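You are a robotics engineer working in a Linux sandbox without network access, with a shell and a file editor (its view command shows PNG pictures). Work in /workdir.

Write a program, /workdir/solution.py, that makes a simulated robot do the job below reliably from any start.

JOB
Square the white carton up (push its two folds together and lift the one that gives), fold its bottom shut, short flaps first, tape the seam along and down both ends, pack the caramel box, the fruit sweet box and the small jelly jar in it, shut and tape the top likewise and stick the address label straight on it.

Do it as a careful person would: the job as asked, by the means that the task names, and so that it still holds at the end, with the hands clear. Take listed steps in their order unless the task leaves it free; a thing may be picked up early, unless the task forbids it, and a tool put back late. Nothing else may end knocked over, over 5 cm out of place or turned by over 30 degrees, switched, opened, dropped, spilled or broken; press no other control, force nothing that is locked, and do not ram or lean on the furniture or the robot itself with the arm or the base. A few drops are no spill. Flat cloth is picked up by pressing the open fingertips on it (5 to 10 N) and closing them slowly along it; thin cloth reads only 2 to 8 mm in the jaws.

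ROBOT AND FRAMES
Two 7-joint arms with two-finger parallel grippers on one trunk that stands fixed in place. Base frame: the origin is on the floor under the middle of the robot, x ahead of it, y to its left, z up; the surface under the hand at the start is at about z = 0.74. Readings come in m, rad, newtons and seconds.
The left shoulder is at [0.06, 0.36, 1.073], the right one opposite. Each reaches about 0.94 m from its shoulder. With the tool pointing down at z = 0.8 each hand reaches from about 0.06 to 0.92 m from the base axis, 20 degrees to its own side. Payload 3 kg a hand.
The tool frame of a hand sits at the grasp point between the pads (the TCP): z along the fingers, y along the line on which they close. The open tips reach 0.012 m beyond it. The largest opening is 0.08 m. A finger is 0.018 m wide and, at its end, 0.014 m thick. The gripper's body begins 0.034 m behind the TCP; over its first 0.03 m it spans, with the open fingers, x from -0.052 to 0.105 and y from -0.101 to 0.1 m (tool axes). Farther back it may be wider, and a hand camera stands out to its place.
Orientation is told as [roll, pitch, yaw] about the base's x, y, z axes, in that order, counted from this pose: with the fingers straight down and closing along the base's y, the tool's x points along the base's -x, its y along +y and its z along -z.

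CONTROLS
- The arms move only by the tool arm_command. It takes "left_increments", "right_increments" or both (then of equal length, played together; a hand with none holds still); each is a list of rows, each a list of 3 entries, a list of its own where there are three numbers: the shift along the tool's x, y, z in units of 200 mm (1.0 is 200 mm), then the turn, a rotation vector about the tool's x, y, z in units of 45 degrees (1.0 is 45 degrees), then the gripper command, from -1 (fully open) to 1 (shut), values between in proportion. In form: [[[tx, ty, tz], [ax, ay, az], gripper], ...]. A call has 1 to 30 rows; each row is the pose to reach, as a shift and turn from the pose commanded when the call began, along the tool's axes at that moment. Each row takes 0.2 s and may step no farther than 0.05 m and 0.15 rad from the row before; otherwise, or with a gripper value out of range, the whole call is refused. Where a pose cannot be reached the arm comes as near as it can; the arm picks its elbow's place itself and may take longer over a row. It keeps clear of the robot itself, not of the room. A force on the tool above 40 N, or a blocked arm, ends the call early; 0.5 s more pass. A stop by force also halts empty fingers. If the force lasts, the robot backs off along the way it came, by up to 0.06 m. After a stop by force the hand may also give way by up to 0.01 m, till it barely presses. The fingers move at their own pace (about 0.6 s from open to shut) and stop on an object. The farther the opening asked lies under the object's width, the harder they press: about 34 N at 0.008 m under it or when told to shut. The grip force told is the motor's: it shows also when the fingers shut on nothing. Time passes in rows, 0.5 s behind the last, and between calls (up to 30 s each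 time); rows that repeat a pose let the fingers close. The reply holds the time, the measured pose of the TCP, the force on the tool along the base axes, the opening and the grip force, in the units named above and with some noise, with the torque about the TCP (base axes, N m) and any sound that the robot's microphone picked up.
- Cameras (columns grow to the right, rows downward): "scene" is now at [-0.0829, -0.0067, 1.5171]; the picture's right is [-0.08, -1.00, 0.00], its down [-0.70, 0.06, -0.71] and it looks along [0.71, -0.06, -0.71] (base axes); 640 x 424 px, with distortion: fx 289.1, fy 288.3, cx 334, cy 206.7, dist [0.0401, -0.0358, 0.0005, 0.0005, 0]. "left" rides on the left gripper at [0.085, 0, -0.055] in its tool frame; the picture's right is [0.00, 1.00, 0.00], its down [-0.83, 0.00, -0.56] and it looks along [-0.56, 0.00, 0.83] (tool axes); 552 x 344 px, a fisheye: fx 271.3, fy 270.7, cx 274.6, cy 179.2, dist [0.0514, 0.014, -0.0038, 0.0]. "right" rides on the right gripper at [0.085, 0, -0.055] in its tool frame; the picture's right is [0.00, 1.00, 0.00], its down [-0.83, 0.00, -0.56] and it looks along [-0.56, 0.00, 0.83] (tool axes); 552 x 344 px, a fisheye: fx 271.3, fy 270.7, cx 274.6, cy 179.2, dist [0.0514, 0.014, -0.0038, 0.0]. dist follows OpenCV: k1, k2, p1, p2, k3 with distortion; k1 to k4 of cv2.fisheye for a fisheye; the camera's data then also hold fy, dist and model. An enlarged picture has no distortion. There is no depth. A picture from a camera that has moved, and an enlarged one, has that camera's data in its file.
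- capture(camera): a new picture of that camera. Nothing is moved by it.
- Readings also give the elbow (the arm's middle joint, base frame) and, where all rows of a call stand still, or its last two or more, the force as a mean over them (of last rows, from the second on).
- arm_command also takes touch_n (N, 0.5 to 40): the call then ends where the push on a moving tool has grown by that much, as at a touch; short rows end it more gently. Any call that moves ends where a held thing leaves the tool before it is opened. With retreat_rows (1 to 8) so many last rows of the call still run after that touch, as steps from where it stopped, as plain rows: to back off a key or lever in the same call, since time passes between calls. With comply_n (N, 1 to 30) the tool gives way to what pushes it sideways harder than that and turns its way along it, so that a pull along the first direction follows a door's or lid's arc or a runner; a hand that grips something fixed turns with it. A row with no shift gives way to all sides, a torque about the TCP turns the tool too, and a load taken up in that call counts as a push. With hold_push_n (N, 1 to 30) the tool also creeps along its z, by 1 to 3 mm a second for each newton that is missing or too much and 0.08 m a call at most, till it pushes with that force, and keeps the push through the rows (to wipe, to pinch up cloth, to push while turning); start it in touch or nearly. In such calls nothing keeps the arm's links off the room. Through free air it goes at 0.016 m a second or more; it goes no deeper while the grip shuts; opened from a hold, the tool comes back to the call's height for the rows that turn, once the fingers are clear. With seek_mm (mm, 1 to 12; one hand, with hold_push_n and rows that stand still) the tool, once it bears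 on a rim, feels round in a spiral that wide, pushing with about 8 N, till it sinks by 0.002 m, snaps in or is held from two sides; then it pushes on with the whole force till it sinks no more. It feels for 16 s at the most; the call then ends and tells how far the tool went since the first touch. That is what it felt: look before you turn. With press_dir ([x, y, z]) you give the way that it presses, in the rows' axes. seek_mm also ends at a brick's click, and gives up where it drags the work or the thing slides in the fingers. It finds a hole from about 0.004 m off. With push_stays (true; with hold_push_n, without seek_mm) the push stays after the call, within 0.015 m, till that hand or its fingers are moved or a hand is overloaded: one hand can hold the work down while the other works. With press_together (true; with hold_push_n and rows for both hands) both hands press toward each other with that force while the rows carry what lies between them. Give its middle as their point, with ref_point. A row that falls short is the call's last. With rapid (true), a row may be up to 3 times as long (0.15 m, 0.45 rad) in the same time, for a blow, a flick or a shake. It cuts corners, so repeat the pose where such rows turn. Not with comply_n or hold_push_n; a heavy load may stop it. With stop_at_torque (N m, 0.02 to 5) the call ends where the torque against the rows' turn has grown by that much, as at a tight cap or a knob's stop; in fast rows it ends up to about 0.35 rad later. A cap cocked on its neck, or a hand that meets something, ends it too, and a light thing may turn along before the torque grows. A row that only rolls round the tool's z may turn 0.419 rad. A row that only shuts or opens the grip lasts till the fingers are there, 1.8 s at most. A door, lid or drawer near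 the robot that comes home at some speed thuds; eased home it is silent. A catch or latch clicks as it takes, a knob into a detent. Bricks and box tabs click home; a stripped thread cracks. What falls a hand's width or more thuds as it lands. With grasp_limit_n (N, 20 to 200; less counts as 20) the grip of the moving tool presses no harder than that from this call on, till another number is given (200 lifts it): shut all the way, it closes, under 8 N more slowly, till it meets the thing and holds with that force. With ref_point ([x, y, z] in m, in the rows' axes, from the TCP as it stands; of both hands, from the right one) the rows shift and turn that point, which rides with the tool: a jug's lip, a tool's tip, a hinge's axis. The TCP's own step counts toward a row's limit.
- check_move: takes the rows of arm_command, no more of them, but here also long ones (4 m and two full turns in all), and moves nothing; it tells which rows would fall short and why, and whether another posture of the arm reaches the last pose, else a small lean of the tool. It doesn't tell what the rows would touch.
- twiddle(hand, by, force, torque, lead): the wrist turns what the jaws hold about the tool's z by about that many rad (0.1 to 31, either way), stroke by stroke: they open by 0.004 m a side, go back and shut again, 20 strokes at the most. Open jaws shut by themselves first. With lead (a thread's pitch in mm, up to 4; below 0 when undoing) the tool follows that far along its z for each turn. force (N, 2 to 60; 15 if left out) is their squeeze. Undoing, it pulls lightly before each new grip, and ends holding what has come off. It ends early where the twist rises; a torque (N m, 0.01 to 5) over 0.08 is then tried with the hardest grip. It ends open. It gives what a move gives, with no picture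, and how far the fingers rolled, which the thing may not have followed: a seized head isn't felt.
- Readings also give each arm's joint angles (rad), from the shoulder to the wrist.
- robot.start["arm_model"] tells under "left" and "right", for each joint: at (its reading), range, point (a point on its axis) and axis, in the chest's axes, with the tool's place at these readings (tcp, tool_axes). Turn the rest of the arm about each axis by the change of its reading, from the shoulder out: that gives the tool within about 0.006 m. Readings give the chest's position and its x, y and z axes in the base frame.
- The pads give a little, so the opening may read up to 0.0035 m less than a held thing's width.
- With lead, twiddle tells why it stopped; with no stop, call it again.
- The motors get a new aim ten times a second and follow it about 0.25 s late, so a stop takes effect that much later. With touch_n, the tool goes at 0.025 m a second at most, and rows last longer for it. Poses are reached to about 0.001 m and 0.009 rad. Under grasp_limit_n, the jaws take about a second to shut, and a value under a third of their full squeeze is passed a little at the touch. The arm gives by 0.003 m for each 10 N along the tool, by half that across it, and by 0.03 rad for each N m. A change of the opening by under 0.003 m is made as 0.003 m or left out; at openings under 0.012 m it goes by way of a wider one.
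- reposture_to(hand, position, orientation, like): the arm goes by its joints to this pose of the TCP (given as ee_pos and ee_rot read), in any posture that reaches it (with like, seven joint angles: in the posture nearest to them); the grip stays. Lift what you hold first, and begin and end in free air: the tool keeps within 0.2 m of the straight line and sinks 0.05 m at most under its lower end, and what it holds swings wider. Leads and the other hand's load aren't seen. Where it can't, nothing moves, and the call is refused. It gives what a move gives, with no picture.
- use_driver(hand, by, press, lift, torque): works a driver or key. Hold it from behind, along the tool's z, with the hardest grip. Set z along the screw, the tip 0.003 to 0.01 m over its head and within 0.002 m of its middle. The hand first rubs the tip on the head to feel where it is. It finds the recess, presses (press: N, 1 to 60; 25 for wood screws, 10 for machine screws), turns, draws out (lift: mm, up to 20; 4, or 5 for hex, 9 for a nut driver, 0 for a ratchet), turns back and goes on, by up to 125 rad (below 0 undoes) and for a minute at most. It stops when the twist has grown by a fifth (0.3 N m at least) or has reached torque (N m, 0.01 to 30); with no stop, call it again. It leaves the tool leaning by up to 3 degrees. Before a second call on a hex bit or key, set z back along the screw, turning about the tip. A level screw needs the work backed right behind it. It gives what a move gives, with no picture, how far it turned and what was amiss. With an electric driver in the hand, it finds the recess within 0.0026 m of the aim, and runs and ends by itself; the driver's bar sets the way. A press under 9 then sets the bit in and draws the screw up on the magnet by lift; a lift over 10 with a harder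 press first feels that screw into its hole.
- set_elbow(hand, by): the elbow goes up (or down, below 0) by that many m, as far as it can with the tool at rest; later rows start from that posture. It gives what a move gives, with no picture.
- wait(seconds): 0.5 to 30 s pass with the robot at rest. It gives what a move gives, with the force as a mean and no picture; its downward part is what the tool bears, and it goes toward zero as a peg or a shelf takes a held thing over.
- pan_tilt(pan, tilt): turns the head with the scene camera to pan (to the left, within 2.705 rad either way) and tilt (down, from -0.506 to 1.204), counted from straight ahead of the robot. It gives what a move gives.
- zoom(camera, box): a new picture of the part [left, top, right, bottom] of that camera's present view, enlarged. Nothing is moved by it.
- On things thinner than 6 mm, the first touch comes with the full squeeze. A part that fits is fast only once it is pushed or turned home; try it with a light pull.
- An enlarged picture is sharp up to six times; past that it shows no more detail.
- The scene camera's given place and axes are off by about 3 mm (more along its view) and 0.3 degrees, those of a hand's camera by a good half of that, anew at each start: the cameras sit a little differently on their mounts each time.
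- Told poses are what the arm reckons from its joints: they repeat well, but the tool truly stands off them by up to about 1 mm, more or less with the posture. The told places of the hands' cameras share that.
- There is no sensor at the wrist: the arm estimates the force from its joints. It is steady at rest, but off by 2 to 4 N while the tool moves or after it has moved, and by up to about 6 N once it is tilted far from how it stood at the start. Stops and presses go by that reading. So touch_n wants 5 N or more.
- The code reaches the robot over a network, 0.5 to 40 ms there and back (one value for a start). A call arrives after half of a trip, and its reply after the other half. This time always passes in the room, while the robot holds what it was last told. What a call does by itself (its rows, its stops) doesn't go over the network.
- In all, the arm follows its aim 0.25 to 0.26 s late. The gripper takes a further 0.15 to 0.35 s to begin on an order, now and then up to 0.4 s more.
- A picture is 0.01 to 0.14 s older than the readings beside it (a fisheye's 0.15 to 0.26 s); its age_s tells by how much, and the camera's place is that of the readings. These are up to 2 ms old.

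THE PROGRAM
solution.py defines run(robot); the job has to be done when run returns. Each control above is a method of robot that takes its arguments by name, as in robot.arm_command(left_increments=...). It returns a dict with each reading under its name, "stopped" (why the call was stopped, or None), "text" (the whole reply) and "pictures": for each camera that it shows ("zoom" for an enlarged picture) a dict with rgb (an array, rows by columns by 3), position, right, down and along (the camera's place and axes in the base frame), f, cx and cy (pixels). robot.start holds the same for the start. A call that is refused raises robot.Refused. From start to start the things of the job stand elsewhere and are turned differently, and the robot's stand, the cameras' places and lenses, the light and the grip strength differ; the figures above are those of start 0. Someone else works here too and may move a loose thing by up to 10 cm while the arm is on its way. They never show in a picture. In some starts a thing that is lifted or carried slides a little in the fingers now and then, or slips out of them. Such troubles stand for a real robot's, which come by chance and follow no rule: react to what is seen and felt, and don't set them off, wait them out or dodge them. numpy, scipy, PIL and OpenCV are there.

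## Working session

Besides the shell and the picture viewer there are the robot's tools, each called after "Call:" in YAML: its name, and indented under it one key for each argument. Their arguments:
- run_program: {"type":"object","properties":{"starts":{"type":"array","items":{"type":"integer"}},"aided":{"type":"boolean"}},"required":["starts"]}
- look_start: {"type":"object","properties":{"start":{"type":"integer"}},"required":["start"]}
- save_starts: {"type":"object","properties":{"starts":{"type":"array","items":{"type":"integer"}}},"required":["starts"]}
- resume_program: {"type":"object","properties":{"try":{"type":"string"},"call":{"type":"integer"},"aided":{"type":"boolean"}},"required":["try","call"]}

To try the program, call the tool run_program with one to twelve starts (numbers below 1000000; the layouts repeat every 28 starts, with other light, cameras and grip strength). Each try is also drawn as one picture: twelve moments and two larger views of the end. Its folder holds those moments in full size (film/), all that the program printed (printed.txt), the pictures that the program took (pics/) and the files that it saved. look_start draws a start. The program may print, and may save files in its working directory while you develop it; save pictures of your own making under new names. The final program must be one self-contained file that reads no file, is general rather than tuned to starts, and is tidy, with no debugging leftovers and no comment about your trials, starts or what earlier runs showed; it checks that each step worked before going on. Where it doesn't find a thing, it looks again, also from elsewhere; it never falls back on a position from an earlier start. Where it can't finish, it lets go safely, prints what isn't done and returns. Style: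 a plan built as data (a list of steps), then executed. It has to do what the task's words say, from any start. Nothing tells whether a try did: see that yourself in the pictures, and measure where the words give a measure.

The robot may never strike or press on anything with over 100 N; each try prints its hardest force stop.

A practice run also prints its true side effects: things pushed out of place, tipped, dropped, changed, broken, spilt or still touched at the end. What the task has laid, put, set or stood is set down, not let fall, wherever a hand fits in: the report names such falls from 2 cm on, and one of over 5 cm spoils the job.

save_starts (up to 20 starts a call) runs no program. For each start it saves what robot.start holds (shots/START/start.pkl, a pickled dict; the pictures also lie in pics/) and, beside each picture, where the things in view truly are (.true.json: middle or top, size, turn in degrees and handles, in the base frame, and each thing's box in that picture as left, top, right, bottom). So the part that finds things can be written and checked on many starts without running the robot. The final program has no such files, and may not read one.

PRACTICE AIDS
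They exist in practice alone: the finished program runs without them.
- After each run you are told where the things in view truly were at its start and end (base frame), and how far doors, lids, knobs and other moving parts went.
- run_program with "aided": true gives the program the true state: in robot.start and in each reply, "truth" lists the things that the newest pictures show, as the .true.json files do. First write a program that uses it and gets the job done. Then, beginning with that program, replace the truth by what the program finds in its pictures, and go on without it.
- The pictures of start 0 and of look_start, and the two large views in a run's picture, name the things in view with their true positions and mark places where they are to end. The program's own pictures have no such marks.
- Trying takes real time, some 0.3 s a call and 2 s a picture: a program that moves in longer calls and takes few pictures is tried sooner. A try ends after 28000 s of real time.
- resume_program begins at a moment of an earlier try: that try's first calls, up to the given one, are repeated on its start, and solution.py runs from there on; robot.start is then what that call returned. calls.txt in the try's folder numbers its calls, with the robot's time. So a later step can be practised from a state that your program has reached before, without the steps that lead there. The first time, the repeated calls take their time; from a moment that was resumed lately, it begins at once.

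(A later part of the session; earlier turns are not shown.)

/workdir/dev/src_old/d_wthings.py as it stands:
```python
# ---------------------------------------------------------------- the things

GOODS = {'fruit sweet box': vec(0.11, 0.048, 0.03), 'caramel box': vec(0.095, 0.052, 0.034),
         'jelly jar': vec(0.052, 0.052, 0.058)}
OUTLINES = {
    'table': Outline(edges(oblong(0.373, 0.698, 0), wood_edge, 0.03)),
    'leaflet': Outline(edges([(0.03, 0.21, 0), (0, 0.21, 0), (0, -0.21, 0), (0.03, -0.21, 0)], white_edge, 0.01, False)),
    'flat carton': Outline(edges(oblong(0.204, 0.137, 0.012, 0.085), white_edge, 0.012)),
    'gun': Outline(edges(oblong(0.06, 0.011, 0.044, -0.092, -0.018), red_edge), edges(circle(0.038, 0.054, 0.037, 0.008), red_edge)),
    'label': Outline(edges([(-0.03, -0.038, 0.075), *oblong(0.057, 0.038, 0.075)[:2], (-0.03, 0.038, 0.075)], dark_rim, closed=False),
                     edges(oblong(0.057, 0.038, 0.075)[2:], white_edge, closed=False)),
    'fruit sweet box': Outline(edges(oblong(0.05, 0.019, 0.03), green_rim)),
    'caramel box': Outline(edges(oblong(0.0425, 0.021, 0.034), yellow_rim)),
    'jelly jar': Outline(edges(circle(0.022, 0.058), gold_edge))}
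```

```bash
cd /workdir && cat src/a_geom.py src/b_arm.py src/c_rig.py
```

```text
from collections import namedtuple
from contextlib import suppress
from copy import copy
from itertools import islice, product

import cv2
import numpy as np
from scipy import ndimage
from scipy.optimize import least_squares
from scipy.spatial.transform import Rotation

# ---------------------------------------------------------------- geometry

X, Y, Z = np.eye(3)
TABLE = 0.74
HANDS = ('left', 'right')
SIDE = {'left': -1, 'right': 1}
DOWN = np.diag([-1.0, 1.0, -1.0])


class Failed(Exception):
    """A step did not work."""


def vec(*a):
    return np.array(a, float)


def sin(deg):
    return np.sin(np.radians(deg))


def cos(deg):
    return np.cos(np.radians(deg))


def norm(v):
    return np.linalg.norm(v, axis=-1)


def unit(v):
    return v / norm(v)[..., None]


def heading(v):
    return np.degrees(np.arctan2(v[1], v[0]))


def wrap(deg, period=360):
    return (deg + period / 2) % period - period / 2


def turn(axis, deg):
    return Rotation.from_rotvec(axis * np.radians(deg)).as_matrix()


def axes(z, x):
    """The frame with this z axis whose x axis is nearest to x."""
    z = unit(z)
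    x = unit(x - z * (x @ z))
    return np.stack([x, np.cross(z, x), z], 1)


def steps(a, b, size):
    return np.linspace(a, b, int(np.ceil(abs(b - a) / size)) + 1)


class Pose:
    """Place and axes of a thing, or of a tool with the opening of its jaws."""

    def __init__(self, p, R, opening=0.0):
        self.p, self.R, self.opening = np.array(p, float), R, opening

    def __add__(self, shift):
        return Pose(self.p + shift, self.R, self.opening)

    def __sub__(self, shift):
        return Pose(self.p - shift, self.R, self.opening)

    def __matmul__(self, inner):
        return Pose(self.p + self.R @ inner.p, self.R @ inner.R, inner.opening)

    def inverse(self):
        return Pose(-self.p @ self.R, self.R.T)

    def at(self, *local):
        return self.p + self.R @ vec(*local)

    def all(self, points):
        return np.array(points)[:, :3] @ self.R.T + self.p

    def jaws(self, opening):
        return Pose(self.p, self.R, opening)

    def turned(self, R, about):
        return Pose(about + R @ (self.p - about), R @ self.R, self.opening)


def laid(x, y, yaw):
    return Pose((x, y, TABLE), turn(Z, yaw))


def place_of(pose):
    return vec(*pose.p[:2], heading(pose.R[:, 0]))


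def between(poses, step=0.03, angle=0.12):
    """Evenly spaced poses through the given ones, without the first."""
    out = []
    for a, b in zip(poses, poses[1:]):
        rv = Rotation.from_matrix(a.R.T @ b.R).as_rotvec()
        n = int(max(1, np.ceil(norm(b.p - a.p) / step), np.ceil(norm(rv) / angle)))
        for k in np.arange(1, n + 1) / n:
            out.append(Pose(a.p + (b.p - a.p) * k, a.R @ Rotation.from_rotvec(rv * k).as_matrix(), b.opening))
    return out


class Box:
    """A block in the room: middle, axes and half sizes."""

    def __init__(self, c, R, half):
        self.c, self.R, self.half = np.array(c, float), R, np.array(half, float)

    def at(self, *local):
        return self.c + self.R @ vec(*local)


def distance(boxes, points):
    """How far each point is from the nearest of the boxes."""
    R = np.float32([box.R for box in boxes]).transpose(2, 0, 1)
    middle, half = np.float32([(box.c @ box.R, box.half) for box in boxes]).transpose(1, 2, 0)[..., None]
    d = np.abs(R @ np.float32(points).reshape(-1, 3).T - middle) - half
    return (np.sqrt((np.maximum(d, 0) ** 2).sum(0)) + np.minimum(d.max(0), 0)).min(0).reshape(points.shape[:-1])


def apart(a, a_radii, b, b_radii):
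    """The least gap between two sets of balls, for each row of their middles."""
    squares = np.einsum('nki,nki->nk', a, a)[:, :, None] + np.einsum('nki,nki->nk', b, b)[:, None] - 2 * a @ b.transpose(0, 2, 1)
    return (np.sqrt(np.abs(squares)) - (a_radii[:, None] + b_radii)).min((1, 2))


# ---------------------------------------------------------------- arm model
# The links are those of the right arm; the left arm is its mirror image.

LINKS = [(0, 0, 0), (0, 0, -1), (0, 0.316, 1), (0.0825, 0, 1), (-0.0825, 0.384, -1), (0, 0, 1), (0.088, 0, 1)]
Q_LOW = vec(-2.862, -1.728, -2.862, 0.47, -2.862, -0.576, -3.648)
Q_HIGH = vec(2.862, 1.728, 2.862, 3.037, 2.862, 3.124, 2.077)
Q_SIGN = vec(1, 1, 1, -1, 1, -1, 1)
Q_ZERO = vec(0, 0, 0, 0, 0, np.pi, 0)
Q_EASY = vec(0.2, 0.3, 0.1, 1.9, 0.0, 1.1, -0.3)
SHOULDER = vec(0.06, -0.36, 1.0732)
FLIP = {'left': vec(1, -1, 1), 'right': vec(1, 1, 1)}

# Balls that cover the arm: link, middle in its frame, radius.
ARM_BALLS = [(0, 0, 0, -0.25, 0.1), (0, 0, 0, -0.13, 0.075), (0, 0, -0.06, 0, 0.085), (0, 0, 0.06, 0, 0.085),
             (2, 0, 0, -0.2, 0.065), (2, 0, 0, -0.1, 0.06), (2, 0.08, 0.06, 0, 0.06), (3, 0, 0, 0.06, 0.06),
             (3, 0, 0, 0, 0.06), (3, -0.08, 0.08, 0, 0.06), (4, 0, 0, -0.22, 0.06), (4, 0, 0.045, -0.17, 0.05),
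             (4, 0, 0.08, -0.11, 0.035), (4, 0, 0.09, -0.06, 0.035), (4, 0, 0.07, 0, 0.056), (5, 0, 0, 0, 0.052),
             (5, 0.045, 0.02, 0, 0.055), (5, 0.088, 0.035, 0, 0.048), (5, 0.088, -0.01, 0, 0.05),
             (6, 0, 0, 0.075, 0.046), (6, 0.04, 0.04, 0.08, 0.03)]
HAND_BALLS = np.array(
    [(x, y, z, 0.016) for y in np.linspace(-0.086, 0.086, 7)
     for x, z in ((-0.008, -0.05), (0.008, -0.05), (-0.016, -0.085), (0.016, -0.085))]
    + [(0.085, 0, -0.057, 0.021), (0.055, 0, -0.08, 0.012), (-0.04, 0, -0.055, 0.015), (-0.04, 0, -0.075, 0.015)])
FOOT = 4        # the first balls stand on the trunk
WRIST = 14      # the first ball of the wrist
FLANGE = 17     # the first ball that stays with the tool in any posture


def chain(Q):
    """Origins and axes of the seven links and the tool, for each row of joint angles."""
    n = len(Q)
    p, R = np.tile(SHOULDER, (n, 1)), np.tile(np.eye(3), (n, 1, 1))
    ps, Rs = [], []
    for (a, d, s), t in zip(LINKS, (Q_ZERO + Q_SIGN * Q).T):
        x, y, z = R[..., 0], R[..., 1], R[..., 2]
        if s:
            y, z = s * z, -s * y
        c, sn = np.cos(t)[:, None], np.sin(t)[:, None]
        p, R = p + a * x + d * z, np.stack([c * x + sn * y, c * y - sn * x, z], -1)
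        ps.append(p)
        Rs.append(R)
    return np.stack(ps + [p + 0.207 * R[..., 2]], 1), np.stack(Rs + [R * vec(-1, -1, 1)], 1)


def tool_pose(hand, q):
    p, R = chain(q[None])
    f = FLIP[hand]
    return Pose(p[0, 7] * f, R[0, 7] * np.outer(f, f))


def jacobian(p, R):
    z = R[:, :7, :, 2] * Q_SIGN[:, None]
    return np.concatenate([np.cross(z, p[:, 7:] - p[:, :7]), 0.3 * z], 2)


def slack(Q):
    return np.minimum(Q - Q_LOW, Q_HIGH - Q).min(-1)


def solve(hand, pose, Q, rounds=6):
    """From each row of Q, the nearest joint angles that reach the pose, and by how much they miss."""
    f = FLIP[hand]
    goal_p, goal_R = pose.p * f, pose.R * np.outer(f, f)
    for i in range(rounds + 1):
        p, R = chain(Q)
        twist = Rotation.from_matrix(goal_R @ R[:, 7].transpose(0, 2, 1)).as_rotvec()
        error = np.hstack([goal_p - p[:, 7], 0.3 * twist])
        if i == rounds or norm(error).max() < 2e-4:
            return Q, norm(error)
        Jt = jacobian(p, R)
        for _ in range(2):
            dq = (Jt @ np.linalg.solve(Jt.transpose(0, 2, 1) @ Jt + 1e-4 * np.eye(6), error[..., None]))[..., 0]
            stuck = ((Q <= Q_LOW) & (dq < 0)) | ((Q >= Q_HIGH) & (dq > 0))
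            if not stuck.any():
                break
            Jt = Jt * ~stuck[..., None]
        Q = np.clip(Q + dq / np.maximum(1, np.abs(dq).max(1, keepdims=True) / 0.5), Q_LOW, Q_HIGH)


def follow(hand, poses, Q):
    """Joint angles along the poses from each row of Q, and the worst miss of each."""
    track, worst = [], np.zeros(len(Q))
    for pose in poses:
        Q, miss = solve(hand, pose, Q, 4)
        track.append(Q)
        worst = np.maximum(worst, miss)
    return np.stack(track, 1), worst


def stances(hand, pose, seeds):
    """Closely spaced joint angles that all put the tool at this pose."""
    Q, miss = solve(hand, pose, seeds, 25)
    found = np.zeros((0, 7))
    for _ in range(12):
        known = len(found)
        for q in Q[miss < 5e-4]:
            if (norm(found - q) > 0.14).all():
                found = np.vstack([found, q])
        if len(found) == known:
            break
        idle = 0.18 * np.linalg.svd(jacobian(*chain(found[known:])))[0][..., 6]
        Q, miss = solve(hand, pose, np.clip(np.vstack([found[known:] + idle, found[known:] - idle]), Q_LOW, Q_HIGH))
    return found


def body(hand, Q, extra=()):
    """Middles and radii of the balls that cover arm and hand, and of more that ride on the tool."""
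    p, R = chain(Q)
    on_tool = np.vstack([HAND_BALLS, *extra])
    balls = np.vstack([ARM_BALLS, np.insert(on_tool, 0, 7, axis=1)])
    link = balls[:, 0].astype(int)
    return (p[:, link] + np.einsum('nkij,kj->nki', R[:, link], balls[:, 1:4])) * FLIP[hand], balls[:, 4]


def finger_balls(opening):
    return [(0, s * (opening / 2 + y), z, r) for s in (-1, 1) for y, z, r in ((0.007, 0.002, 0.011), (0.013, -0.02, 0.014))]


# ---------------------------------------------------------------- moving the robot

Way = namedtuple('Way', 'cost index track opening')
Pair = namedtuple('Pair', 'cost left right')


def other(hand):
    return HANDS[hand == 'left']


def crowding(gaps):
    """How awkward it is for the arms to work with these gaps between them."""
    return 40 * max(0, 0.04 - gaps.min()) if gaps.min() > 0.012 else np.inf


def rest(hand):
    return Pose((0.3, -SIDE[hand] * 0.52, 1.15), DOWN)


class Rig:
    """The robot, with what is known of the room round it."""

    def __init__(self, robot):
        self.robot = robot
        self.reading = robot.wait(seconds=0.5)
        self.opening = {h: self.width(h) for h in HANDS}
        self.load = {h: [] for h in HANDS}
        self.views = {}
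        self.room = {'table': [Box((1.0, 0, TABLE), np.eye(3), (0.62, 1.5, 0.1))],
                     'stand': [Box((-0.15, 0, 1.0), np.eye(3), (0.15, 0.13, 0.62)),
                               Box((0, 0, TABLE - 0.1), np.eye(3), (0.18, 0.6, 0.1))]}
        self.random = np.random.default_rng(0)
        self.seeds = np.clip(self.random.normal(Q_EASY, 1.0, (70, 7)), Q_LOW, Q_HIGH)

    def imagine(self, without=(), load=(), **things):
        """The robot in a room that lacks some things and has others, with this load in its right hand."""
        rig = copy(self)
        rig.room = {name: boxes for name, boxes in self.room.items() if name not in without} | things
        rig.load = {'left': [], 'right': list(load)}
        return rig

    def joints(self, hand):
        return np.array(self.reading[hand + '_joint angles'])

    def pose(self, hand):
        R = Rotation.from_euler('xyz', self.reading[hand + '_ee_rot']).as_matrix() @ DOWN
        return Pose(self.reading[hand + '_ee_pos'], R, self.opening[hand])

    def width(self, hand):
        return self.reading[hand + '_grip_width']

    def play(self, paths, aimed=None, **options):
        """Runs the rows of one hand or both; tells whether they were stopped early.

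        A hand that bears on something keeps its push, unless the pose at which it was last aimed is given.
        """
        count = max(map(len, paths.values()))
        for first in range(0, count, 30):
            rows, ends = {}, {}
            for hand, path in paths.items():
                now = aimed or self.pose(hand)
                part = [path[min(i, len(path) - 1)] for i in range(first, min(count, first + 30))]
                rows[hand + '_increments'] = [
                    [(now.R.T @ (to.p - now.p) / 0.2).tolist(),
                     (Rotation.from_matrix(now.R.T @ to.R).as_rotvec(degrees=True) / 45).tolist(),
                     float(np.clip(1 - to.opening / 0.04, -1, 1))] for to in part]
                self.opening[hand], ends[hand] = part[-1].opening, part[-1].p
            aimed = aimed and part[-1]
            self.reading = self.robot.arm_command(**rows, **options)
            if self.reading['stopped']:
                return True
            if 'out of reach' in self.reading['text'] and (aimed or max(norm(self.pose(hand).p - ends[hand]) for hand in ends) > 0.012):
                raise Failed('an arm cannot follow its path')
        return False

    def move(self, hand, *poses, step=0.02, **options):
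        return self.play({hand: between([self.pose(hand), *poses], step)}, **options)

    def move_both(self, goals, step=0.02, **options):
        return self.play({h: between([self.pose(h), goals[h]], step) for h in goals}, **options)

    def progress(self, hand, path):
        """To which pose of the path the hand has got."""
        return np.argmin([norm(pose.p - self.pose(hand).p) for pose in path])

    def retrace(self, paths, count):
        """Takes the hands back along their paths, by so many poses at most."""
        self.play({hand: between([self.pose(hand), *path[self.progress(hand, path[1:])::-1][:count - 1]]) for hand, path in paths.items()})

    def jaws(self, hand, opening, **options):
        if opening != self.opening[hand]:
            self.play({hand: [self.pose(hand).jaws(opening)]}, **options)

    def fitted(self, hand, path, way):
        """The path, shifted along this way so that it begins level with the hand."""
        return [pose + way * ((self.pose(hand).p - path[0].p) @ way) for pose in path]

    def press(self, hand, path, way, force, **options):
        """Follows the path from where the hand is while pushing this way with this force."""
        for first in range(0, len(path) - 1, 29):
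            self.play({hand: self.fitted(hand, path[first:first + 30], way)},
                      hold_push_n=force, press_dir=(way @ self.pose(hand).R).tolist(), **options)

    def balls(self, hand, Q, opening=None):
        fingers = finger_balls(self.opening[hand] if opening is None else opening)
        return body(hand, Q, fingers + self.load[hand])

    def gaps(self, points, ignore=()):
        """How far each point is from the nearest thing in the room."""
        return distance([box for name in self.room if name not in ignore for box in self.room[name]], points)

    def hand_gap(self, hand, poses, ignore=()):
        """The least gap between the hand with its load and the room at these poses."""
        balls = np.vstack([HAND_BALLS, finger_balls(poses[0].opening) + self.load[hand]])
        return (self.gaps(np.array([pose.all(balls) for pose in poses]), ignore) - balls[:, 3]).min()

    def clearance(self, hand, Q, ignore=(), opening=None):
        """For each row of joint angles, the least gap between this arm and anything else."""
        middles, radii = self.balls(hand, Q, opening)
        gaps = [(self.gaps(middles[:, FOOT:], ignore) - radii[FOOT:]).min(1),
                apart(middles[:, WRIST:], radii[WRIST:], middles[:, :FOOT + 1], radii[:FOOT + 1]) - 0.02]
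        if 'arm' not in ignore:
            gaps.append(apart(middles, radii, *self.balls(other(hand), self.joints(other(hand))[None])) - 0.01)
        return np.min(gaps, 0)

    def ways(self, hand, paths, ignore=(), dislike=0.0):
        """Postures in which the arm can follow one of the paths, best first; later paths are disliked by so much each."""
        found = []
        for index, path in enumerate(paths):
            if dislike and found and found[0].cost < dislike * index + 0.1:
                break
            poses = path[:1] + between(path, 0.04, 0.15)
            if self.hand_gap(hand, poses, ignore) < 0:
                continue
            tight = 60 * max(0, 0.02 - self.hand_gap(hand, poses, [*ignore, 'table']))
            Q = stances(hand, path[0], np.vstack([self.joints(hand), self.seeds]))
            if not len(Q):
                continue
            tracks, miss = follow(hand, poses, Q)
            for track in tracks[miss < 1e-3]:
                middles, radii = body(hand, track)
                arm = self.gaps(middles[:, FOOT:FLANGE]) - radii[FOOT:FLANGE]
                links = arm[:, :WRIST - FOOT].min()
                if links > 0.012 and arm.min() > 0 and self.clearance(hand, track, ignore, path[0].opening).min() > 0:
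                    moves = norm(np.diff(track, axis=0))
                    cost = (0.1 * norm(track - Q_EASY).mean() + 0.05 * (moves.sum() + norm(track[0] - self.joints(hand)))
                            + np.maximum(0, moves - 0.4).sum() + 3 * max(0, 0.3 - slack(track).min())
                            + 10 * max(0, 0.07 - links, 0.03 - arm.min()) + tight + dislike * index)
                    found.append(Way(cost, index, track, path[0].opening))
            found.sort(key=lambda way: way.cost)
        return found

    def pairs(self, paths, ignore=()):
        """Ways for the left and the right arm that keep clear of each other, best first."""
        sides = []
        for hand in HANDS:
            ways = self.ways(hand, paths[hand], ['arm', *ignore])
            ways = [way for index in range(len(paths[hand])) for way in [w for w in ways if w.index == index][:16:2]]
            sides.append([(way, *self.balls(hand, way.track[np.linspace(0, len(way.track) - 1, 20).astype(int)], way.opening))
                          for way in ways])
        found = [Pair(left.cost + right.cost + crowding(apart(*a, *b)), left, right) for (left, *a), (right, *b) in product(*sides)
                 if left.index == right.index or 'alike' not in paths]
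        return sorted((pair for pair in found if pair.cost < np.inf), key=lambda pair: pair.cost)

    def route(self, hand, goal):
        """Joint angles by way of which the arm gets to the goal through free air."""
        start = self.joints(hand)
        ends = self.clearance(hand, np.array([start, goal])) - 0.002

        def free(a, b):
            Q = np.linspace(a, b, int(np.abs(b - a).max() / 0.04) + 2)
            need = np.minimum(ends[0] + 0.04 * norm(Q - start), ends[1] + 0.04 * norm(Q - goal))
            return (self.clearance(hand, Q) > np.minimum(0.03, need)).all()

        if free(start, goal):
            return [goal]
        trees = [[[start]], [[goal]]]
        for i in range(600):
            share = self.random.uniform(-0.2, 1.2)
            via = np.clip(self.random.normal(start + share * (goal - start), min(0.8, 0.15 + i / 200)), Q_LOW + 0.05, Q_HIGH - 0.05)
            if self.clearance(hand, via[None])[0] < 0.03:
                continue
            joined = []
            for tree in trees:
                nearest = sorted(tree[1:], key=lambda branch: norm(branch[-1] - via))[:2]
                branch = next((b for b in tree[:1] + nearest if free(b[-1], via)), None)
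                if branch:
                    tree.append(branch + [via])
                    joined.append(branch)
            if len(joined) == 2:
                return joined[0][1:] + [via] + joined[1][::-1]
        return None

    def swing(self, hand, goal, stride=0.7):
        start = self.joints(hand)
        for q in np.linspace(start, goal, int(np.abs(goal - start)[:6].max() / stride) + 2)[1:]:
            to = tool_pose(hand, q)
            try:
                self.reading = self.robot.reposture_to(
                    hand=hand, position=to.p.tolist(), like=q.tolist(),
                    orientation=Rotation.from_matrix(to.R @ DOWN).as_euler('xyz').tolist())
            except self.robot.Refused:
                if stride < 0.3:
                    raise
                self.swing(hand, q, 0.2)
            if self.reading['stopped']:
                raise Failed('the %s arm met something' % hand)

    def travel(self, hand, goal):
        """Takes the arm to these joint angles; tells whether it got there."""
        route = self.route(hand, goal)
        try:
            for q in route or []:
                self.swing(hand, q)
        except self.robot.Refused:
            return False
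        return bool(route)

    def approach(self, hand, paths, ignore=(), dislike=0.0):
        """Takes the hand to the beginning of the path that suits the arm best, and tells which one that is."""
        for way in self.ways(hand, paths, ignore, dislike)[:12:2]:
            if self.travel(hand, way.track[0]):
                self.jaws(hand, way.opening)
                return way.index
        raise Failed('the %s arm finds no way there' % hand)

    def approach_either(self, paths, ignore=(), dislike=0.0):
        """As approach, with the empty hand that suits best; gives that hand and its path."""
        rated = [(way.cost, hand) for hand in HANDS if not self.load[hand] for way in self.ways(hand, paths, ['arm', *ignore], dislike)[:1]]
        if not rated:
            raise Failed('neither arm finds a way there')
        hand = min(rated)[1]
        self.park(other(hand))
        return hand, self.approach(hand, paths, ignore, dislike)

    def approach_both(self, paths, ignore=()):
        """Takes each hand to the beginning of one of its paths, and gives these paths."""
        for pair in self.pairs(paths, ignore)[:20:5]:
            ways = pair._asdict()
            order = sorted(HANDS, key=lambda h: -self.clearance(h, ways[h].track[:1], ignore)[0])
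            if self.clearance(order[0], ways[order[0]].track[:1], ignore)[0] < 0:
                self.park(order[1])
            if all(self.travel(hand, ways[hand].track[0]) for hand in order):
                chosen = {hand: paths[hand][ways[hand].index] for hand in HANDS}
                self.move_both({hand: chosen[hand][0] for hand in HANDS})
                return chosen
        raise Failed('the arms find no way there together')

    def park(self, *hands):
        for hand in hands:
            goal = rest(hand).jaws(self.opening[hand])
            if norm(self.pose(hand).p - goal.p) > 0.02:
                self.approach(hand, [[goal], [goal + Z * 0.1 + Y * SIDE[hand] * 0.1]], dislike=2)

    def view(self, camera, around=None):
        """A new picture; an enlarged one if points are given that it should show."""
        (a, a_size), (b, b_size) = (self.balls(hand, self.joints(hand)[None]) for hand in HANDS)
        parts = np.vstack([a[0], b[0]]), np.hstack([a_size, b_size])
        if around is None:
            self.views[camera] = View(self.robot.capture(camera=camera)['pictures'][camera], *parts)
            return self.views[camera]
        height, width, _ = self.views[camera].rgb.shape
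        x, y = self.views[camera].pixels(np.array(around))
        box = np.clip([x.min(), y.min(), x.max(), y.max()], 0, [width, height] * 2).astype(int)
        return View(self.robot.zoom(camera=camera, box=box.tolist())['pictures']['zoom'], *parts)
```

```bash
cd /workdir && cat src/d_view.py src/d_wthings.py src/e_paths.py
```

```text
# ---------------------------------------------------------------- pictures

class View:
    """A picture with its camera and the balls that cover the robot's own parts."""

    def __init__(self, picture, middles, radii):
        self.data = picture
        self.eye = np.array(picture['position'])
        self.R = np.array([picture['right'], picture['down'], picture['along']])
        self.rgb = np.asarray(picture['rgb'], np.float32)
        outside = norm(middles - self.eye) > radii + 0.01
        self.middles, self.radii = middles[outside] - self.eye, radii[outside]

    def pixels(self, points):
        local = (points - self.eye) @ self.R.T
        x, y = np.moveaxis(local[..., :2] / np.maximum(local[..., 2:], 1e-3), -1, 0)
        r2 = x * x + y * y + 1e-12
        k = self.data.get('dist')
        if self.data.get('model') == 'fisheye':
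            t = np.arctan(np.sqrt(r2))
            x, y = np.array([x, y]) * t * np.polyval([*k[::-1], 1], t * t) / np.sqrt(r2)
        elif k is not None:
            scale = np.polyval([k[4], k[1], k[0], 1], np.minimum(r2, 2.2))
            x, y = (x * scale + 2 * k[2] * x * y + k[3] * (r2 + 2 * x * x),
                    y * scale + 2 * k[3] * x * y + k[2] * (r2 + 2 * y * y))
        return self.data['cx'] + self.data['f'] * x, self.data['cy'] + self.data.get('fy', self.data['f']) * y

    def hidden(self, points):
        rays = (points - self.eye).astype(np.float32)
        far = norm(rays)
        hit = np.zeros(far.shape, bool)
        for middle, radius in zip(self.middles.astype(np.float32), self.radii):
            depth = rays @ middle / far
            hit |= (depth > np.sqrt(middle @ middle - radius ** 2)) & (depth < far)
        return hit

    def colours(self, points):
        """The colour in which each point shows; not a number outside the picture or behind the robot."""
        x, y = self.pixels(points)
        rgb = np.stack([ndimage.map_coordinates(self.rgb[..., i], [y, x], order=1, cval=np.nan) for i in range(3)], -1)
        rgb[self.hidden(points)] = np.nan
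        return rgb


def plane(box, size):
    """A grid of points over the top of a box."""
    a, b = (np.arange(-h, h + size / 2, size) for h in box.half[:2])
    return box.at(0, 0, box.half[2]) + a[:, None, None] * box.R[:, 0] + b[:, None] * box.R[:, 1]


def ramp(value, low, high):
    return np.clip((value - low) / (high - low), 0, 1)


def tint(rgb, a, b):
    """How much stronger one channel is than another."""
    return np.log((rgb[..., a] + 6) / (rgb[..., b] + 6))


# How well the colours inside and outside of an edge suit each kind of edge, from 0 to 1.

def any_edge(inside, outside):
    return ramp(norm(np.log((inside + 10) / (outside + 10))), 0.08, 0.45)


def white_edge(inside, outside):
    return ramp(np.log((inside[..., 2] + 10) / (outside[..., 2] + 10)), 0.05, 0.35) * ramp(tint(inside, 0, 2), 0.5, 0.3)


def yellow_rim(inside, outside):
    yellow = ramp(tint(outside, 1, 2) - tint(outside, 0, 1), 0.05, 0.3) * ramp(tint(outside, 0, 1) - tint(inside, 0, 1), 0, 0.06)
    return white_edge(inside, outside) * yellow


def green_rim(inside, outside):
    return white_edge(inside, outside) * ramp(tint(outside, 1, 0) - tint(inside, 1, 0), -0.02, 0.08)


def dark_rim(inside, outside):
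    return ramp(np.log((inside[..., 0] + 10) / (outside[..., 0] + 10)), 0.2, 0.7) * ramp(tint(outside, 0, 2), 0.25, 0.05)


def red_edge(inside, outside):
    return ramp(tint(inside, 0, 1) - tint(outside, 0, 1), 0.05, 0.3) * ramp(tint(inside, 0, 1), 0.55, 0.8)


def gold_edge(inside, outside):
    gold = ramp(tint(inside, 1, 2) - tint(inside, 0, 1), 0.0, 0.2) * ramp(tint(inside, 0, 1), 0.5, 0.38)
    return any_edge(inside, outside) * np.maximum(gold, ramp(inside[..., 0], 205, 230))


def wood_edge(inside, outside):
    return any_edge(inside, outside) * ramp(tint(inside, 0, 2), 0.1, 0.25)


class Outline:
    """Points on the edges of a thing, each with its way along the edge, its way outward and its kind of edge."""

    def __init__(self, *parts):
        self.points, self.along, self.out, self.kinds = (np.concatenate(column) for column in zip(*parts))

    def moved(self, pose):
        return Outline((self.points @ pose.R.T + pose.p, self.along @ pose.R.T, self.out @ pose.R.T, self.kinds))

    def outward(self, eye):
        """For each point, the way across the edge and out of the thing as it is seen from the eye."""
        across = unit(np.cross(self.along, self.points - eye))
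        return across * np.sign((across * self.out).sum(1, keepdims=True))


class Panels:
    """The outline of white panels, each given by a corner and two sides."""

    def __init__(self, panels):
        self.panels = np.array(panels)
        corner, a, b = self.panels.transpose(1, 0, 2)
        starts, sides = np.vstack([corner, corner + b, corner, corner + a]), np.vstack([a, a, b, b])
        self.points = (starts[:, None] + np.linspace(0.1, 0.9, 8)[:, None] * sides[:, None]).reshape(-1, 3)
        self.along = np.repeat(sides, 8, 0)
        self.kinds = [white_edge] * len(self.points)

    def covers(self, eye, points):
        corner, a, b = self.panels.transpose(1, 0, 2)
        depth, s, t = np.linalg.inv(np.stack([corner - eye, a, b], 2)).transpose(1, 0, 2) @ (points - eye).T
        return ((s > 0) & (s < depth) & (t > 0) & (t < depth)).any(0)[:, None]

    def outward(self, eye):
        """As for an outline, but nought where a panel lies on both sides of the edge."""
        across = unit(np.cross(self.along, self.points - eye))
        return across * (1.0 * self.covers(eye, self.points - 0.003 * across) - self.covers(eye, self.points + 0.003 * across))


def edges(corners, kind, spacing=0.008, closed=True):
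    """Part of an outline: level edges that run anticlockwise."""
    corners = np.array(corners, float)
    points, along = [], []
    for a, b in zip(corners, np.roll(corners, -1, 0)[:None if closed else -1]):
        count = max(1, round(norm(b - a) / spacing))
        points += [a + (b - a) * (i + 0.5) / count for i in range(count)]
        along += [unit(b - a)] * count
    return points, along, np.cross(along, Z), [kind] * len(points)


def oblong(a, b, z, x=0.0, y=0.0):
    return [(x + a, y - b, z), (x + a, y + b, z), (x - a, y + b, z), (x - a, y - b, z)]


def circle(radius, z, x=0.0, y=0.0):
    return [(x + radius * cos(a), y + radius * sin(a), z) for a in range(0, 360, 15)]


def spot(view, outline, area, yaws, cell=0.003, skip=()):
    """The best place (x, y, yaw) for an outline within an area, and how well it suits there."""
    margin = int(norm(outline.points[:, :2]).max() / cell) + 2
    level = TABLE + outline.points[:, 2].mean()
    grid = plane(Box((*area.c[:2], level), area.R, (*(area.half[:2] + margin * cell), 0)), cell)
    rgb = view.colours(grid)
    for box, level in product(skip, (0, 0.95)):
        height = box.c[2] + level * box.half[2]
        rgb[distance([box], view.eye + (grid - view.eye) * (height - view.eye[2]) / (grid[..., 2:] - view.eye[2])) < 0] = np.nan
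    shifted = [cv2.warpAffine(rgb, np.float32([[1, 0, 1.2 * sin(a)], [0, 1, 1.2 * cos(a)]]), rgb.shape[1::-1])
               for a in range(0, 360, 30)]
    suits = {kind: [cv2.blur(cv2.dilate(np.nan_to_num(kind(shifted[k], shifted[k - 6])), np.ones((2, 2))), (2, 2), anchor=(0, 0))
                    for k in range(12)] for kind in set(outline.kinds)}
    rows, columns = np.array(grid.shape[:2]) - 2 * margin
    best = (-1, None)
    for yaw in yaws:
        R = area.R.T @ turn(Z, yaw)
        total = np.zeros((rows, columns), np.float32)
        for point, out, kind in zip(outline.points @ R.T, outline.out @ R.T, outline.kinds):
            i, j = np.round(point[:2] / cell).astype(int) + margin
            total += suits[kind][round(heading(out) / 30)][i:i + rows, j:j + columns]
        i, j = np.unravel_index(total.argmax(), total.shape)
        if total[i, j] > best[0]:
            best = total[i, j], vec(*grid[i + margin, j + margin, :2], yaw)
    return best[1], best[0] / len(outline.points)


def hunt(view, model, guess):
    """The place (x, y, yaw) near the guess at which a model of panels suits best."""
    shifts = vec(*product(steps(-0.15, 0.15, 0.012), steps(-0.15, 0.15, 0.012), [0]))
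    best = (-1, None)
    for yaw in guess[2] + steps(-48, 48, 6):
        panels = model(*guess[:2], yaw, *guess[3:])
        across = 0.008 * panels.outward(view.eye)
        rim = norm(across) > 0
        inside, outside = (view.colours(shifts[:, None] + (panels.points + side * across)[rim]) for side in (-1, 1))
        scores = np.nan_to_num(white_edge(inside, outside), nan=0.3).mean(1)
        if scores.max() > best[0]:
            best = scores.max(), vec(*(guess[:2] + shifts[scores.argmax(), :2]), yaw)
    return best[1]


def fit(views, model, guess, doubt, reach=0.008):
    """The numbers that lay the model's outline on the edges in the views, and the share of it that is found."""
    values = guess = np.array(guess, float)
    for span in (reach, reach / 2, 0.003):
        outline, marks, seen = model(*values), [], 0
        for view in views:
            across = outline.outward(view.eye)
            pixel = np.median(norm(outline.points - view.eye)) / view.data['f']
            offsets = np.arange(-span - pixel, span + 1.01 * pixel, pixel / 4)
            rgb = view.colours(outline.points[:, None] + offsets[:, None] * across[:, None])
            inside, outside, offsets = rgb[:, :-8], rgb[:, 8:], offsets[4:-4]
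            strength = norm(inside - outside)
            shown = np.isfinite(strength).all(1) & (norm(across) > 0)
            suits = np.array([kind(i, o) for kind, i, o in zip(outline.kinds, inside, outside)])
            strength = np.nan_to_num(strength * (ndimage.maximum_filter1d(np.nan_to_num(suits), 7) > 0.15))
            pick = (strength * np.exp(-0.5 * (offsets / span) ** 2)).argmax(1)
            good = shown & (strength.max(1) > 8)
            marks.append((good, (outline.points + offsets[pick, None] * across)[good], across[good]))
            seen += shown.sum()

        def misses(values):
            points = model(*values).points
            return np.hstack([((points[good] - mark) * across).sum(1) / 0.0008 for good, mark, across in marks])

        values = least_squares(lambda v: np.hstack([misses(v), (v - guess) / doubt]), values, loss='cauchy', x_scale=doubt).x
    return values, (np.abs(misses(values)) < 2.5).sum() / max(seen, 0.4 * len(outline.points))


# ---------------------------------------------------------------- the things
# The carton's axes are u (along its long walls, to the right), w (level, away from the robot) and up.

LONG, WIDE, HIGH, FLAP, CARD = 0.12, 0.085, 0.053, 0.086, 0.0035    # half lengths of the walls; flap; thickness
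FOLDS = (-0.122, 0.292)     # where the flat carton ends along u
FLAT = 2    # the angle of its short walls as it comes
CARAMEL, FRUIT, JAR = 'caramel box', 'fruit sweet box', 'jelly jar'
GOODS = {CARAMEL: vec(0.095, 0.052, 0.034), FRUIT: vec(0.11, 0.048, 0.03), JAR: vec(0.052, 0.052, 0.058)}


def block(x, y, z):
    """The box that spans these three ranges."""
    return Box(np.mean([x, y, z], 1), np.eye(3), np.ptp([x, y, z], axis=1) / 2)


def goods_blocks(name):
    length, width, height = GOODS[name]
    return [block((-length / 2, length / 2), (-width / 2, width / 2), (0, height))]


# Each thing that lies on the table: its outline, the turns and the grid to search with, and the blocks that it fills.
Thing = namedtuple('Thing', 'outline yaws cell blocks')
THINGS = {
    'table': Thing(
        Outline(edges(oblong(0.373, 0.698, 0), wood_edge, 0.03)), range(-25, 26), 0.008,
        [block((-0.378, 0.4), (-0.7, 0.7), (-0.7, 0)), block((0.19, 0.4), (-0.7, 0.7), (0, 0.34)),
         block((0.4, 1), (-2, 2), (-0.7, 2)), block((-2, 1), (-2, -0.98), (-0.7, 2))]),
    'leaflet': Thing(
        Outline(edges([(0.03, 0.21, 0), (0, 0.21, 0), (0, -0.21, 0), (0.03, -0.21, 0)], white_edge, 0.01, False)),
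        range(-44, 45, 2), 0.005, [block((0.033 * i, 0.2), (-0.21, 0.21), (0, 0.067 * (i + 1))) for i in range(4)]),
    'flat carton': Thing(
        Outline(edges([(0.2875, -0.139, 0.0135), (0.2875, 0.139, 0.0135), (0.05, 0.139, 0.012), (-0.119, 0.139, 0.0035),
                       (-0.119, -0.139, 0.0035), (0.05, -0.139, 0.012)], white_edge, 0.012)),
        range(-140, -39, 2), 0.006, [block(FOLDS, (-0.139, 0.139), (0, 0.014))]),
    'tape gun': Thing(
        Outline(edges(oblong(0.06, 0.011, 0.044, -0.092, -0.018), red_edge), edges(circle(0.038, 0.054, 0.037, 0.008), red_edge)),
        range(-75, 76, 3), 0.003,
        [block((-0.154, -0.017), (-0.031, -0.005), (0, 0.048)), block((-0.017, 0.091), (-0.05, 0.063), (0, 0.058)),
         block((0.091, 0.154), (-0.063, -0.01), (0, 0.058))]),
    'label': Thing(
        Outline(edges([(-0.03, -0.038, 0.075), *oblong(0.057, 0.038, 0.075)[:2], (-0.03, 0.038, 0.075)], dark_rim, closed=False),
                edges(oblong(0.057, 0.038, 0.075)[2:], white_edge, closed=False)),
        range(-76, 77, 4), 0.003,
        [block((-0.034, 0.086), (-0.061, 0.061), (0, 0.076)), block((-0.057, 0), (-0.038, 0.038), (0.07, 0.076))]),
    FRUIT: Thing(Outline(edges(oblong(0.05, 0.019, 0.03), green_rim)), range(0, 180, 5), 0.003, goods_blocks(FRUIT)),
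    CARAMEL: Thing(Outline(edges(oblong(0.0425, 0.021, 0.034), yellow_rim)), range(0, 180, 5), 0.003, goods_blocks(CARAMEL)),
    JAR: Thing(Outline(edges(circle(0.022, 0.058), gold_edge)), [0], 0.003, goods_blocks(JAR))}


def placed(blocks, pose):
    return [Box(pose.at(*box.c), pose.R @ box.R, box.half) for box in blocks]


def prism(corner, a, b, c):
    """The six sides of a slanted block."""
    return [(corner + shift * k, p, q) for shift, p, q in ((a, b, c), (b, a, c), (c, a, b)) for k in (0, 1)]


def lying_tube(x, y, yaw, angle):
    """The opened carton on its front wall, with the short walls at this angle to it."""
    pose = laid(x, y, yaw)
    u, w, _ = pose.R.T
    half = LONG + CARD / sin(max(angle, 60))
    return Panels(prism(pose.at(-half, -HIGH - FLAP + 0.001, 0), 2 * half * u, 2 * (HIGH + FLAP - 0.001) * w,
                        2 * WIDE * (u * cos(angle) + Z * sin(angle)) + 2 * CARD * Z))


class Carton:
    """The carton as it stands: its place, its height when shut, and how far its upper flaps are folded."""

    def __init__(self, place, height, short=0.0, long=0.0):
        self.place, self.height, self.short, self.long = vec(*place), height, short, long
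        self.pose = laid(*place) + Z * height
        self.at = self.pose.at
        self.u, self.w, _ = self.pose.R.T

    def changed(self, **changes):
        return Carton(**dict(place=self.place, height=self.height, short=self.short, long=self.long) | changes)

    def panels(self, x, y, yaw, skew=0.0, *bends):
        """Its outline at another place, out of square by so much, and with each flap bent a little further."""
        top = laid(x, y, yaw) + Z * self.height
        u, w = top.R[:, 0], turn(Z, skew) @ top.R[:, 1]
        a, b = u * (LONG + CARD), w * (WIDE + CARD)
        panels = prism(top.p - a - b - Z * CARD / 2, 2 * a, 2 * b, Z * (CARD - self.height))
        hinges = [(s * u, LONG, w * WIDE, 1.5, self.short) for s in (-1, 1)] + [(s * w, WIDE, u * LONG, 0.5, self.long) for s in (-1, 1)]
        for (out, reach, half, layers, angle), bend in zip(hinges, bends or [0] * 4):
            along = Z * cos(angle + bend) - out * sin(angle + bend)
            outside = out * cos(angle + bend) + Z * sin(angle + bend)
            panels.append((top.p + out * reach + (out / 2 + outside / 2 - Z * layers) * CARD - half, 2 * half, along * FLAP))
        return Panels(panels)

    def blocks(self):
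        """Its walls and flaps, and its middle once the short flaps are down."""
        panels = self.panels(*self.place).panels
        return [Box(corner + (a + b) / 2, axes(np.cross(a, b), a), (norm(a) / 2, norm(b) / 2, 0))
                for corner, a, b in (panels if self.short else np.delete(panels, 4, 0))]


# ---------------------------------------------------------------- paths of the hands

TIP, TIP_HALF, TIP_THICK = 0.012, 0.0088, 0.014
GUN_GRIP = Pose((-0.041, -0.018, 0.029), axes(vec(sin(25), 0, -cos(25)), X), 0.045)
GUN_ROLLER, GUN_HUB = vec(0.141, -0.05, 0.029), vec(0.037, 0.008, 0.054)
GUN_BALLS = [*((0.037 + 0.026 * cos(a), 0.008 + 0.026 * sin(a), 0.029, 0.034) for a in range(0, 360, 72)),
             (0.125, -0.04, 0.029, 0.03), (-0.138, -0.018, 0.029, 0.02), (-0.1, -0.018, 0.029, 0.02)]
ROLLER, TAIL = 0.0125, 0.055    # the roller's radius; how far the tape runs down each end
ROLLER_PUSH = (9, 6.5, 5.6)    # how hard the roller presses, in N: less the farther it is to the side of the jaws
PUSH_GIVE, TWIST_GIVE = 0.0004, 2.5    # how far arm and grip yield: m for each N, degrees for each N m
LABEL_ASIDE = 0.042    # how far from the seam the label's middle lies


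def leaning(toward, deg, camera):
    """Tool axes with the fingers down and the wrist leaning toward a level direction."""
    return axes(-Z * cos(deg) - toward * sin(deg), camera)


def tip_at(point, R, way, opening=0.0):
    """The hand whose fingertips, pressing this way, just touch the point."""
    return Pose(point - R @ vec(np.sign(R[:, 0] @ way) * TIP_HALF, 0, TIP), R, opening)


def drag_paths(pose, goal, point, opening=0.06):
    """The open fingertips come down on this point of a thing and take it to the goal."""
    touches = [tip_at(vec(*point), leaning(out, lean, -out), -Z, opening)
               for lean in (0, 25) for a in range(0, 360, 45) for out in [turn(Z, a) @ X]]
    return [[pose @ t + Z * 0.16, pose @ t + Z * 0.003, goal @ t + Z * 0.003, goal @ t + Z * 0.16] for t in touches]


def backstop(flat, angle):
    """The left hand at the left fold of the lying carton, leaning away once that is well open."""
    u = flat.R[:, 0]
    return tip_at(flat.at(FOLDS[0] - 0.026, 0, 0), leaning(-u, 8 if angle < 45 else 25, -u), -Z)


def lifted_fold(flat, angle):
    """The right hand at the right fold, with the short wall raised so far."""
    u = flat.R[:, 0]
    return tip_at(flat.at(LONG + 2 * WIDE * cos(angle), 0, CARD + 2 * WIDE * sin(angle)), leaning(u, 25, -u), -u)


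def opening_paths(flat, angle=FLAT):
    before, aside = lifted_fold(flat, angle) + flat.R[:, 0] * 0.012, backstop(flat, 90) - flat.R[:, 0] * 0.2 + Z * 0.15
    return {'left': [[backstop(flat, angle) + Z * 0.1, *(backstop(flat, a) + Z * 0.006 for a in [angle] + [90] * 9), aside]],
            'right': [[before + Z * 0.1, before + Z * 0.006, *(lifted_fold(flat, a) for a in steps(angle + 6, 134, 8))]]}


def on_tube(flat, angle, toward):
    """The open hand on the upper wall of the lying carton."""
    out = turn(Z, toward) @ flat.R[:, 0]
    return tip_at(flat.at(0.095 + 2 * WIDE * cos(angle), 0, 2 * CARD + 2 * WIDE * sin(angle)), leaning(out, 10, out), -Z, 0.06)


def stand_up_path(flat, angle, goal, hand, slant):
    """Pinches the upper flap of the lying carton and stands the carton at the goal with that flap up."""
    u, w, _ = flat.R.T
    middle = flat.at(WIDE * cos(angle), 0, CARD + WIDE * sin(angle))
    pinch = Pose(flat.at(2 * WIDE * cos(angle), 0.02 - HIGH - FLAP, 1.5 * CARD + 2 * WIDE * sin(angle)),
                 turn(Z, SIDE[hand] * slant) @ axes(w, SIDE[hand] * u), 0.04)
    shift, swing = vec(*goal[:2], TABLE + HIGH + FLAP) - middle, wrap(goal[2] - heading(u))
    carry = [pinch.jaws(0).turned(turn(Z, swing * k) @ turn(u, -90 * k), middle) + shift * k + Z * (0.085 - 0.05 * k ** 4)
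             for k in steps(0, 1, 0.04)]
    return [pinch - w * 0.06, pinch, *carry, carry[-1] - Z * 0.03]


def stand_up_paths(flat, angle, goal, hand):
    return [stand_up_path(flat, angle, goal, hand, slant) for slant in (0, 15, -15)]


def push_paths(carton, goal, out):
    """The open fingertips push on the wall that faces this way, in the carton's axes, till the carton stands at the goal."""
    point = out * vec(LONG + CARD, WIDE + CARD, 0) + Z * max(0.075, carton.height - 0.09)
    styles = ((0, 1), (0, -1)) if carton.long == 90 and carton.height < point[2] + 0.04 else ((45, 1), (70, -1))
    touches = [tip_at(point, leaning(out, lean, camera * out), -out, 0.08) for lean, camera in styles]
    start, end, off = laid(*carton.place), laid(*goal), out * 0.04 + Z * 0.02
    return [[start @ (touch + off), start @ touch, end @ touch, end @ (touch + off)] for touch in touches]


def on_flap(hinge, out, angle, reach, R, corners):
    """The open hand with these corners of its fingertips on the outside of a flap that is folded so far."""
    along, normal = Z * cos(angle) - out * sin(angle), out * cos(angle) + Z * sin(angle)
    corners = np.array(corners) @ R.T
    return Pose(hinge + along * (reach - corners.mean(0) @ along) + normal * (CARD / 2 - (corners @ normal).min()), R, 0.08)


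def short_flap_path(carton, hand, camera):
    out = SIDE[hand] * carton.u
    R = leaning(out, 10, camera * carton.w)
    inward = -np.sign(R[:, 1] @ out)
    hinge = carton.at(SIDE[hand] * (LONG + CARD / 2), -camera * 0.026, -1.5 * CARD)
    arc = [on_flap(hinge, out, a, np.interp(a, [90, 130, 160], [0.05, 0.042, 0.034]), R,
                   [(0, inward * y, TIP) for y in (0.04, 0.04 + TIP_THICK)]) for a in steps(0, 180, 5)]
    return [arc[0] + out * 0.025] + arc


def short_flap_paths(carton):
    """Both hands have their cameras on the same side, or they would push the carton out of square."""
    return {hand: [short_flap_path(carton, hand, camera) for camera in (1, -1)] for hand in HANDS} | {'alike': True}


def long_flap_path(carton, hand, lean, camera):
    out = -SIDE[hand] * carton.w
    R = leaning(out, lean, camera * out)
    arc = [on_flap(carton.at(0, 0, -CARD / 2) + out * (WIDE + CARD / 2), out, a, 0.047, R, [(x, 0, TIP) for x in (-TIP_HALF, TIP_HALF)])
           for a in steps(0, 92, 5)]
    return [arc[0] + out * 0.025] + arc


def long_flap_paths(carton):
    return {hand: [long_flap_path(carton, hand, *style) for style in ((0, 1), (15, 1), (30, 1), (45, -1))] for hand in HANDS}


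def straddle_path(carton):
    """The open left hand comes down on both long flaps."""
    hold = tip_at(carton.at(-0.08, 0, 0), leaning(-carton.u, 20, -carton.u), -Z, 0.08)
    return [hold + Z * 0.08, hold]


def steady_paths(carton):
    """The left hand comes down on the far edge of the top, beside the gun's way."""
    holds = [tip_at(carton.at(along, 0.068, 0), leaning(out, lean, camera * out), -Z, 0.045)
             for along, toward, lean, camera in ((-0.08, 0, 15, 1), (-0.08, 0, 35, 1), (-0.08, 0, 60, -1), (-0.08, 30, 60, -1),
                                                 (0.04, 0, 15, 1), (0.04, 30, 65, -1))
             for out in [turn(Z, toward) @ carton.w]]
    return [[hold + Z * 0.025, hold] for hold in holds]


def tape_legs(carton, grip, effort=1.0):
    """The gun hand's way: to the right wall, up it, on to the top, along the seam, down the left wall to the cut, and off."""
    def gun(along, height, tilt, facing=None):
        roller, R = carton.at(along, 0, height), axes(-carton.w, carton.u * cos(tilt) - Z * sin(tilt))
        hand = Pose(roller - R @ GUN_ROLLER, R) @ grip.jaws(0)
        if facing is None:
            return hand
        way = -carton.u * cos(facing) - Z * sin(facing)
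        lever = np.cross(roller - hand.p, way) @ carton.w
        force = effort * np.interp(abs(lever), (0.07, 0.11, 0.16), ROLLER_PUSH)
        return hand.turned(turn(carton.w, TWIST_GIVE * lever * force), hand.p) + way * PUSH_GIVE * force

    wall, top = LONG + CARD + ROLLER, ROLLER
    return [[gun(wall + 0.03, -TAIL, 115), gun(wall + 0.006, -TAIL, 115)],
            [gun(wall, -TAIL, 115, 0), gun(wall, -0.002, 115, 0), gun(wall - 0.005, top + 0.002, 115), gun(LONG, top + 0.002, 115)],
            [gun(LONG, top, 115, 90), gun(0.04, top, 115, 90), gun(0.04, top + 0.001, 115)],
            [*(gun(0.04 - 0.13 * k, top, 115 - 80 * k, 90) for k in steps(0, 1, 0.034)), gun(-LONG - 0.008, top, 35, 90),
             gun(-wall - 0.008, 0.007, 35), gun(-wall - 0.008, -0.005, 35)],
            [gun(-wall, -0.005, 35, 180), *(gun(-wall, -TAIL, tilt, 180) for tilt in steps(35, 60, 2))],
            [gun(-wall - 0.035, -TAIL, 60)]]


def flip_keys(carton, out):
    """The middle of the grip on the short wall that faces this way, and gap, rise, slant and roll through a flip."""
    wall = carton.pose.p - Z * (CARD / 2 + HIGH + 0.014) + out * (LONG + CARD)
    up, down = TABLE + 0.18 - wall[2], TABLE + CARD / 2 + HIGH + 0.014 - wall[2]
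    return wall, ([(0.025, 0, 18, 0)] + [(0, up * k, 18 * (1 - k), 0) for k in steps(0, 1, 0.125)]
                  + [(0, up, 0, roll) for roll in steps(5, 180, 5)]
                  + [(0, up + (down - up) * k, 25 * k, 180) for k in steps(0.1, 1, 0.1)] + [(0.03, down, 25, 180)])


def driver_path(carton, sense):
    """The open left hand, which turns the carton over."""
    wall, keys = flip_keys(carton, -carton.u)
    level = Pose(wall - carton.u * TIP, axes(carton.u, -Z), 0.08)
    return [level.turned(turn(carton.u, sense * roll), wall).turned(turn(carton.w, slant), wall + Z * TIP_HALF)
            - carton.u * gap + Z * rise for gap, rise, slant, roll in keys]


def pivot_path(carton, swing):
    """The shut right hand, on one corner of whose fingers the carton turns."""
    u = carton.u
    wall, keys = flip_keys(carton, u)
    R = turn(u, swing) @ turn(Z, -8) @ leaning(u, 43, u)
    pivot = tip_at(wall + Z * 0.009, R, -u) + R[:, 1] * np.sign(R[:, 1] @ u) * TIP_THICK
    return [pivot + u * gap + Z * rise for gap, rise, _, _ in keys]


def flip_paths(carton):
    return {'left': [driver_path(carton, sense) for sense in (1, -1)], 'right': [pivot_path(carton, swing) for swing in (0, 20, -20, 35)]}


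def goods_grip(name, pitch=0, roll=0, offset=0.0, play=0.02):
    _, width, height = GOODS[name]
    return Pose((offset, 0, height - (0.005 if name == JAR else 0.002)), turn(X, roll) @ turn(Y, pitch) @ DOWN, width + play)


# Where each of the goods goes on the carton's floor, how far it is tilted on the way so that the hand fits in, and its grip.
Berth = namedtuple('Berth', 'place tilt detour grip')
BERTHS = {CARAMEL: Berth((0.029, 0.035, 90), -11, 0, goods_grip(CARAMEL, offset=-0.008)),
          FRUIT: Berth((-0.036, -0.026, -90), 20, -0.006, goods_grip(FRUIT)),
          JAR: Berth((0.02, -0.046, -90), -9, 0.006, goods_grip(JAR, pitch=-22))}


def packing_path(carton, name, grip):
    place, tilt, detour, _ = BERTHS[name]
    rest = laid(*carton.place) @ Pose((*place[:2], 2 * CARD), turn(Z, place[2]))
    goal = (rest @ grip.jaws(0)).turned(turn(carton.w, tilt), rest.p + carton.u * np.sign(tilt) * GOODS[name][1] / 2)
    entry, aside = goal + carton.u * detour, -0.012 * rest.R[:, 0]
    return [entry + aside + Z * 0.24, entry + aside + Z * 0.17, entry + Z * 0.15, entry + Z * 0.008, goal + Z * 0.007, goal]


# Ways to pinch the label: the side on which the hand's camera is, and how far the hand is turned in the plane of its pads.
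PINCHES = [(side, swivel) for swivel in (0, 30, -30, 50) for side in (1, -1)]


def pinching(slope, style):
    """Tool axes with which the label runs down from the pads at this slope."""
    return axes(vec(cos(slope), 0, -sin(slope)), style[0] * Y) @ turn(Y, style[1])


def pinch_path(label, style):
    """The open fingers go round the free end of the label and lift it; shut, they draw it off the feeder."""
    pinch = label @ Pose((-0.048, 0, 0.077), pinching(35, style), 0.03)
    return [pinch + label.R @ vec(x, 0, z) for x, z in ((-0.06, 0.11), (-0.04, 0.01), (0, 0), (0.004, 0.016), (-0.06, 0.11))]


def label_path(goal, style):
    """Lays the label, far end first, so that its middle comes to lie at the goal."""
    def down(angle):
        return vec(cos(angle), 0, -sin(angle))

    lay = [goal @ Pose(0.055 * X - 0.038 * (down(far) + down(middle)) - 0.029 * down(near), pinching(near, style))
           for far, middle, near in ((53, 48, 35), (25, 48, 45), (0, 40, 52), (0, 20, 58), (0, 4, 62))]
    return [lay[0] + Z * 0.05, *lay, lay[-1] - goal.R @ (0.05 * down(62) + 0.025 * X)]


def label_paths(carton, style):
    return [label_path(carton.pose @ Pose((0, LABEL_ASIDE, 0), turn(Z, yaw)), style) for yaw in (0, 180)]
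```

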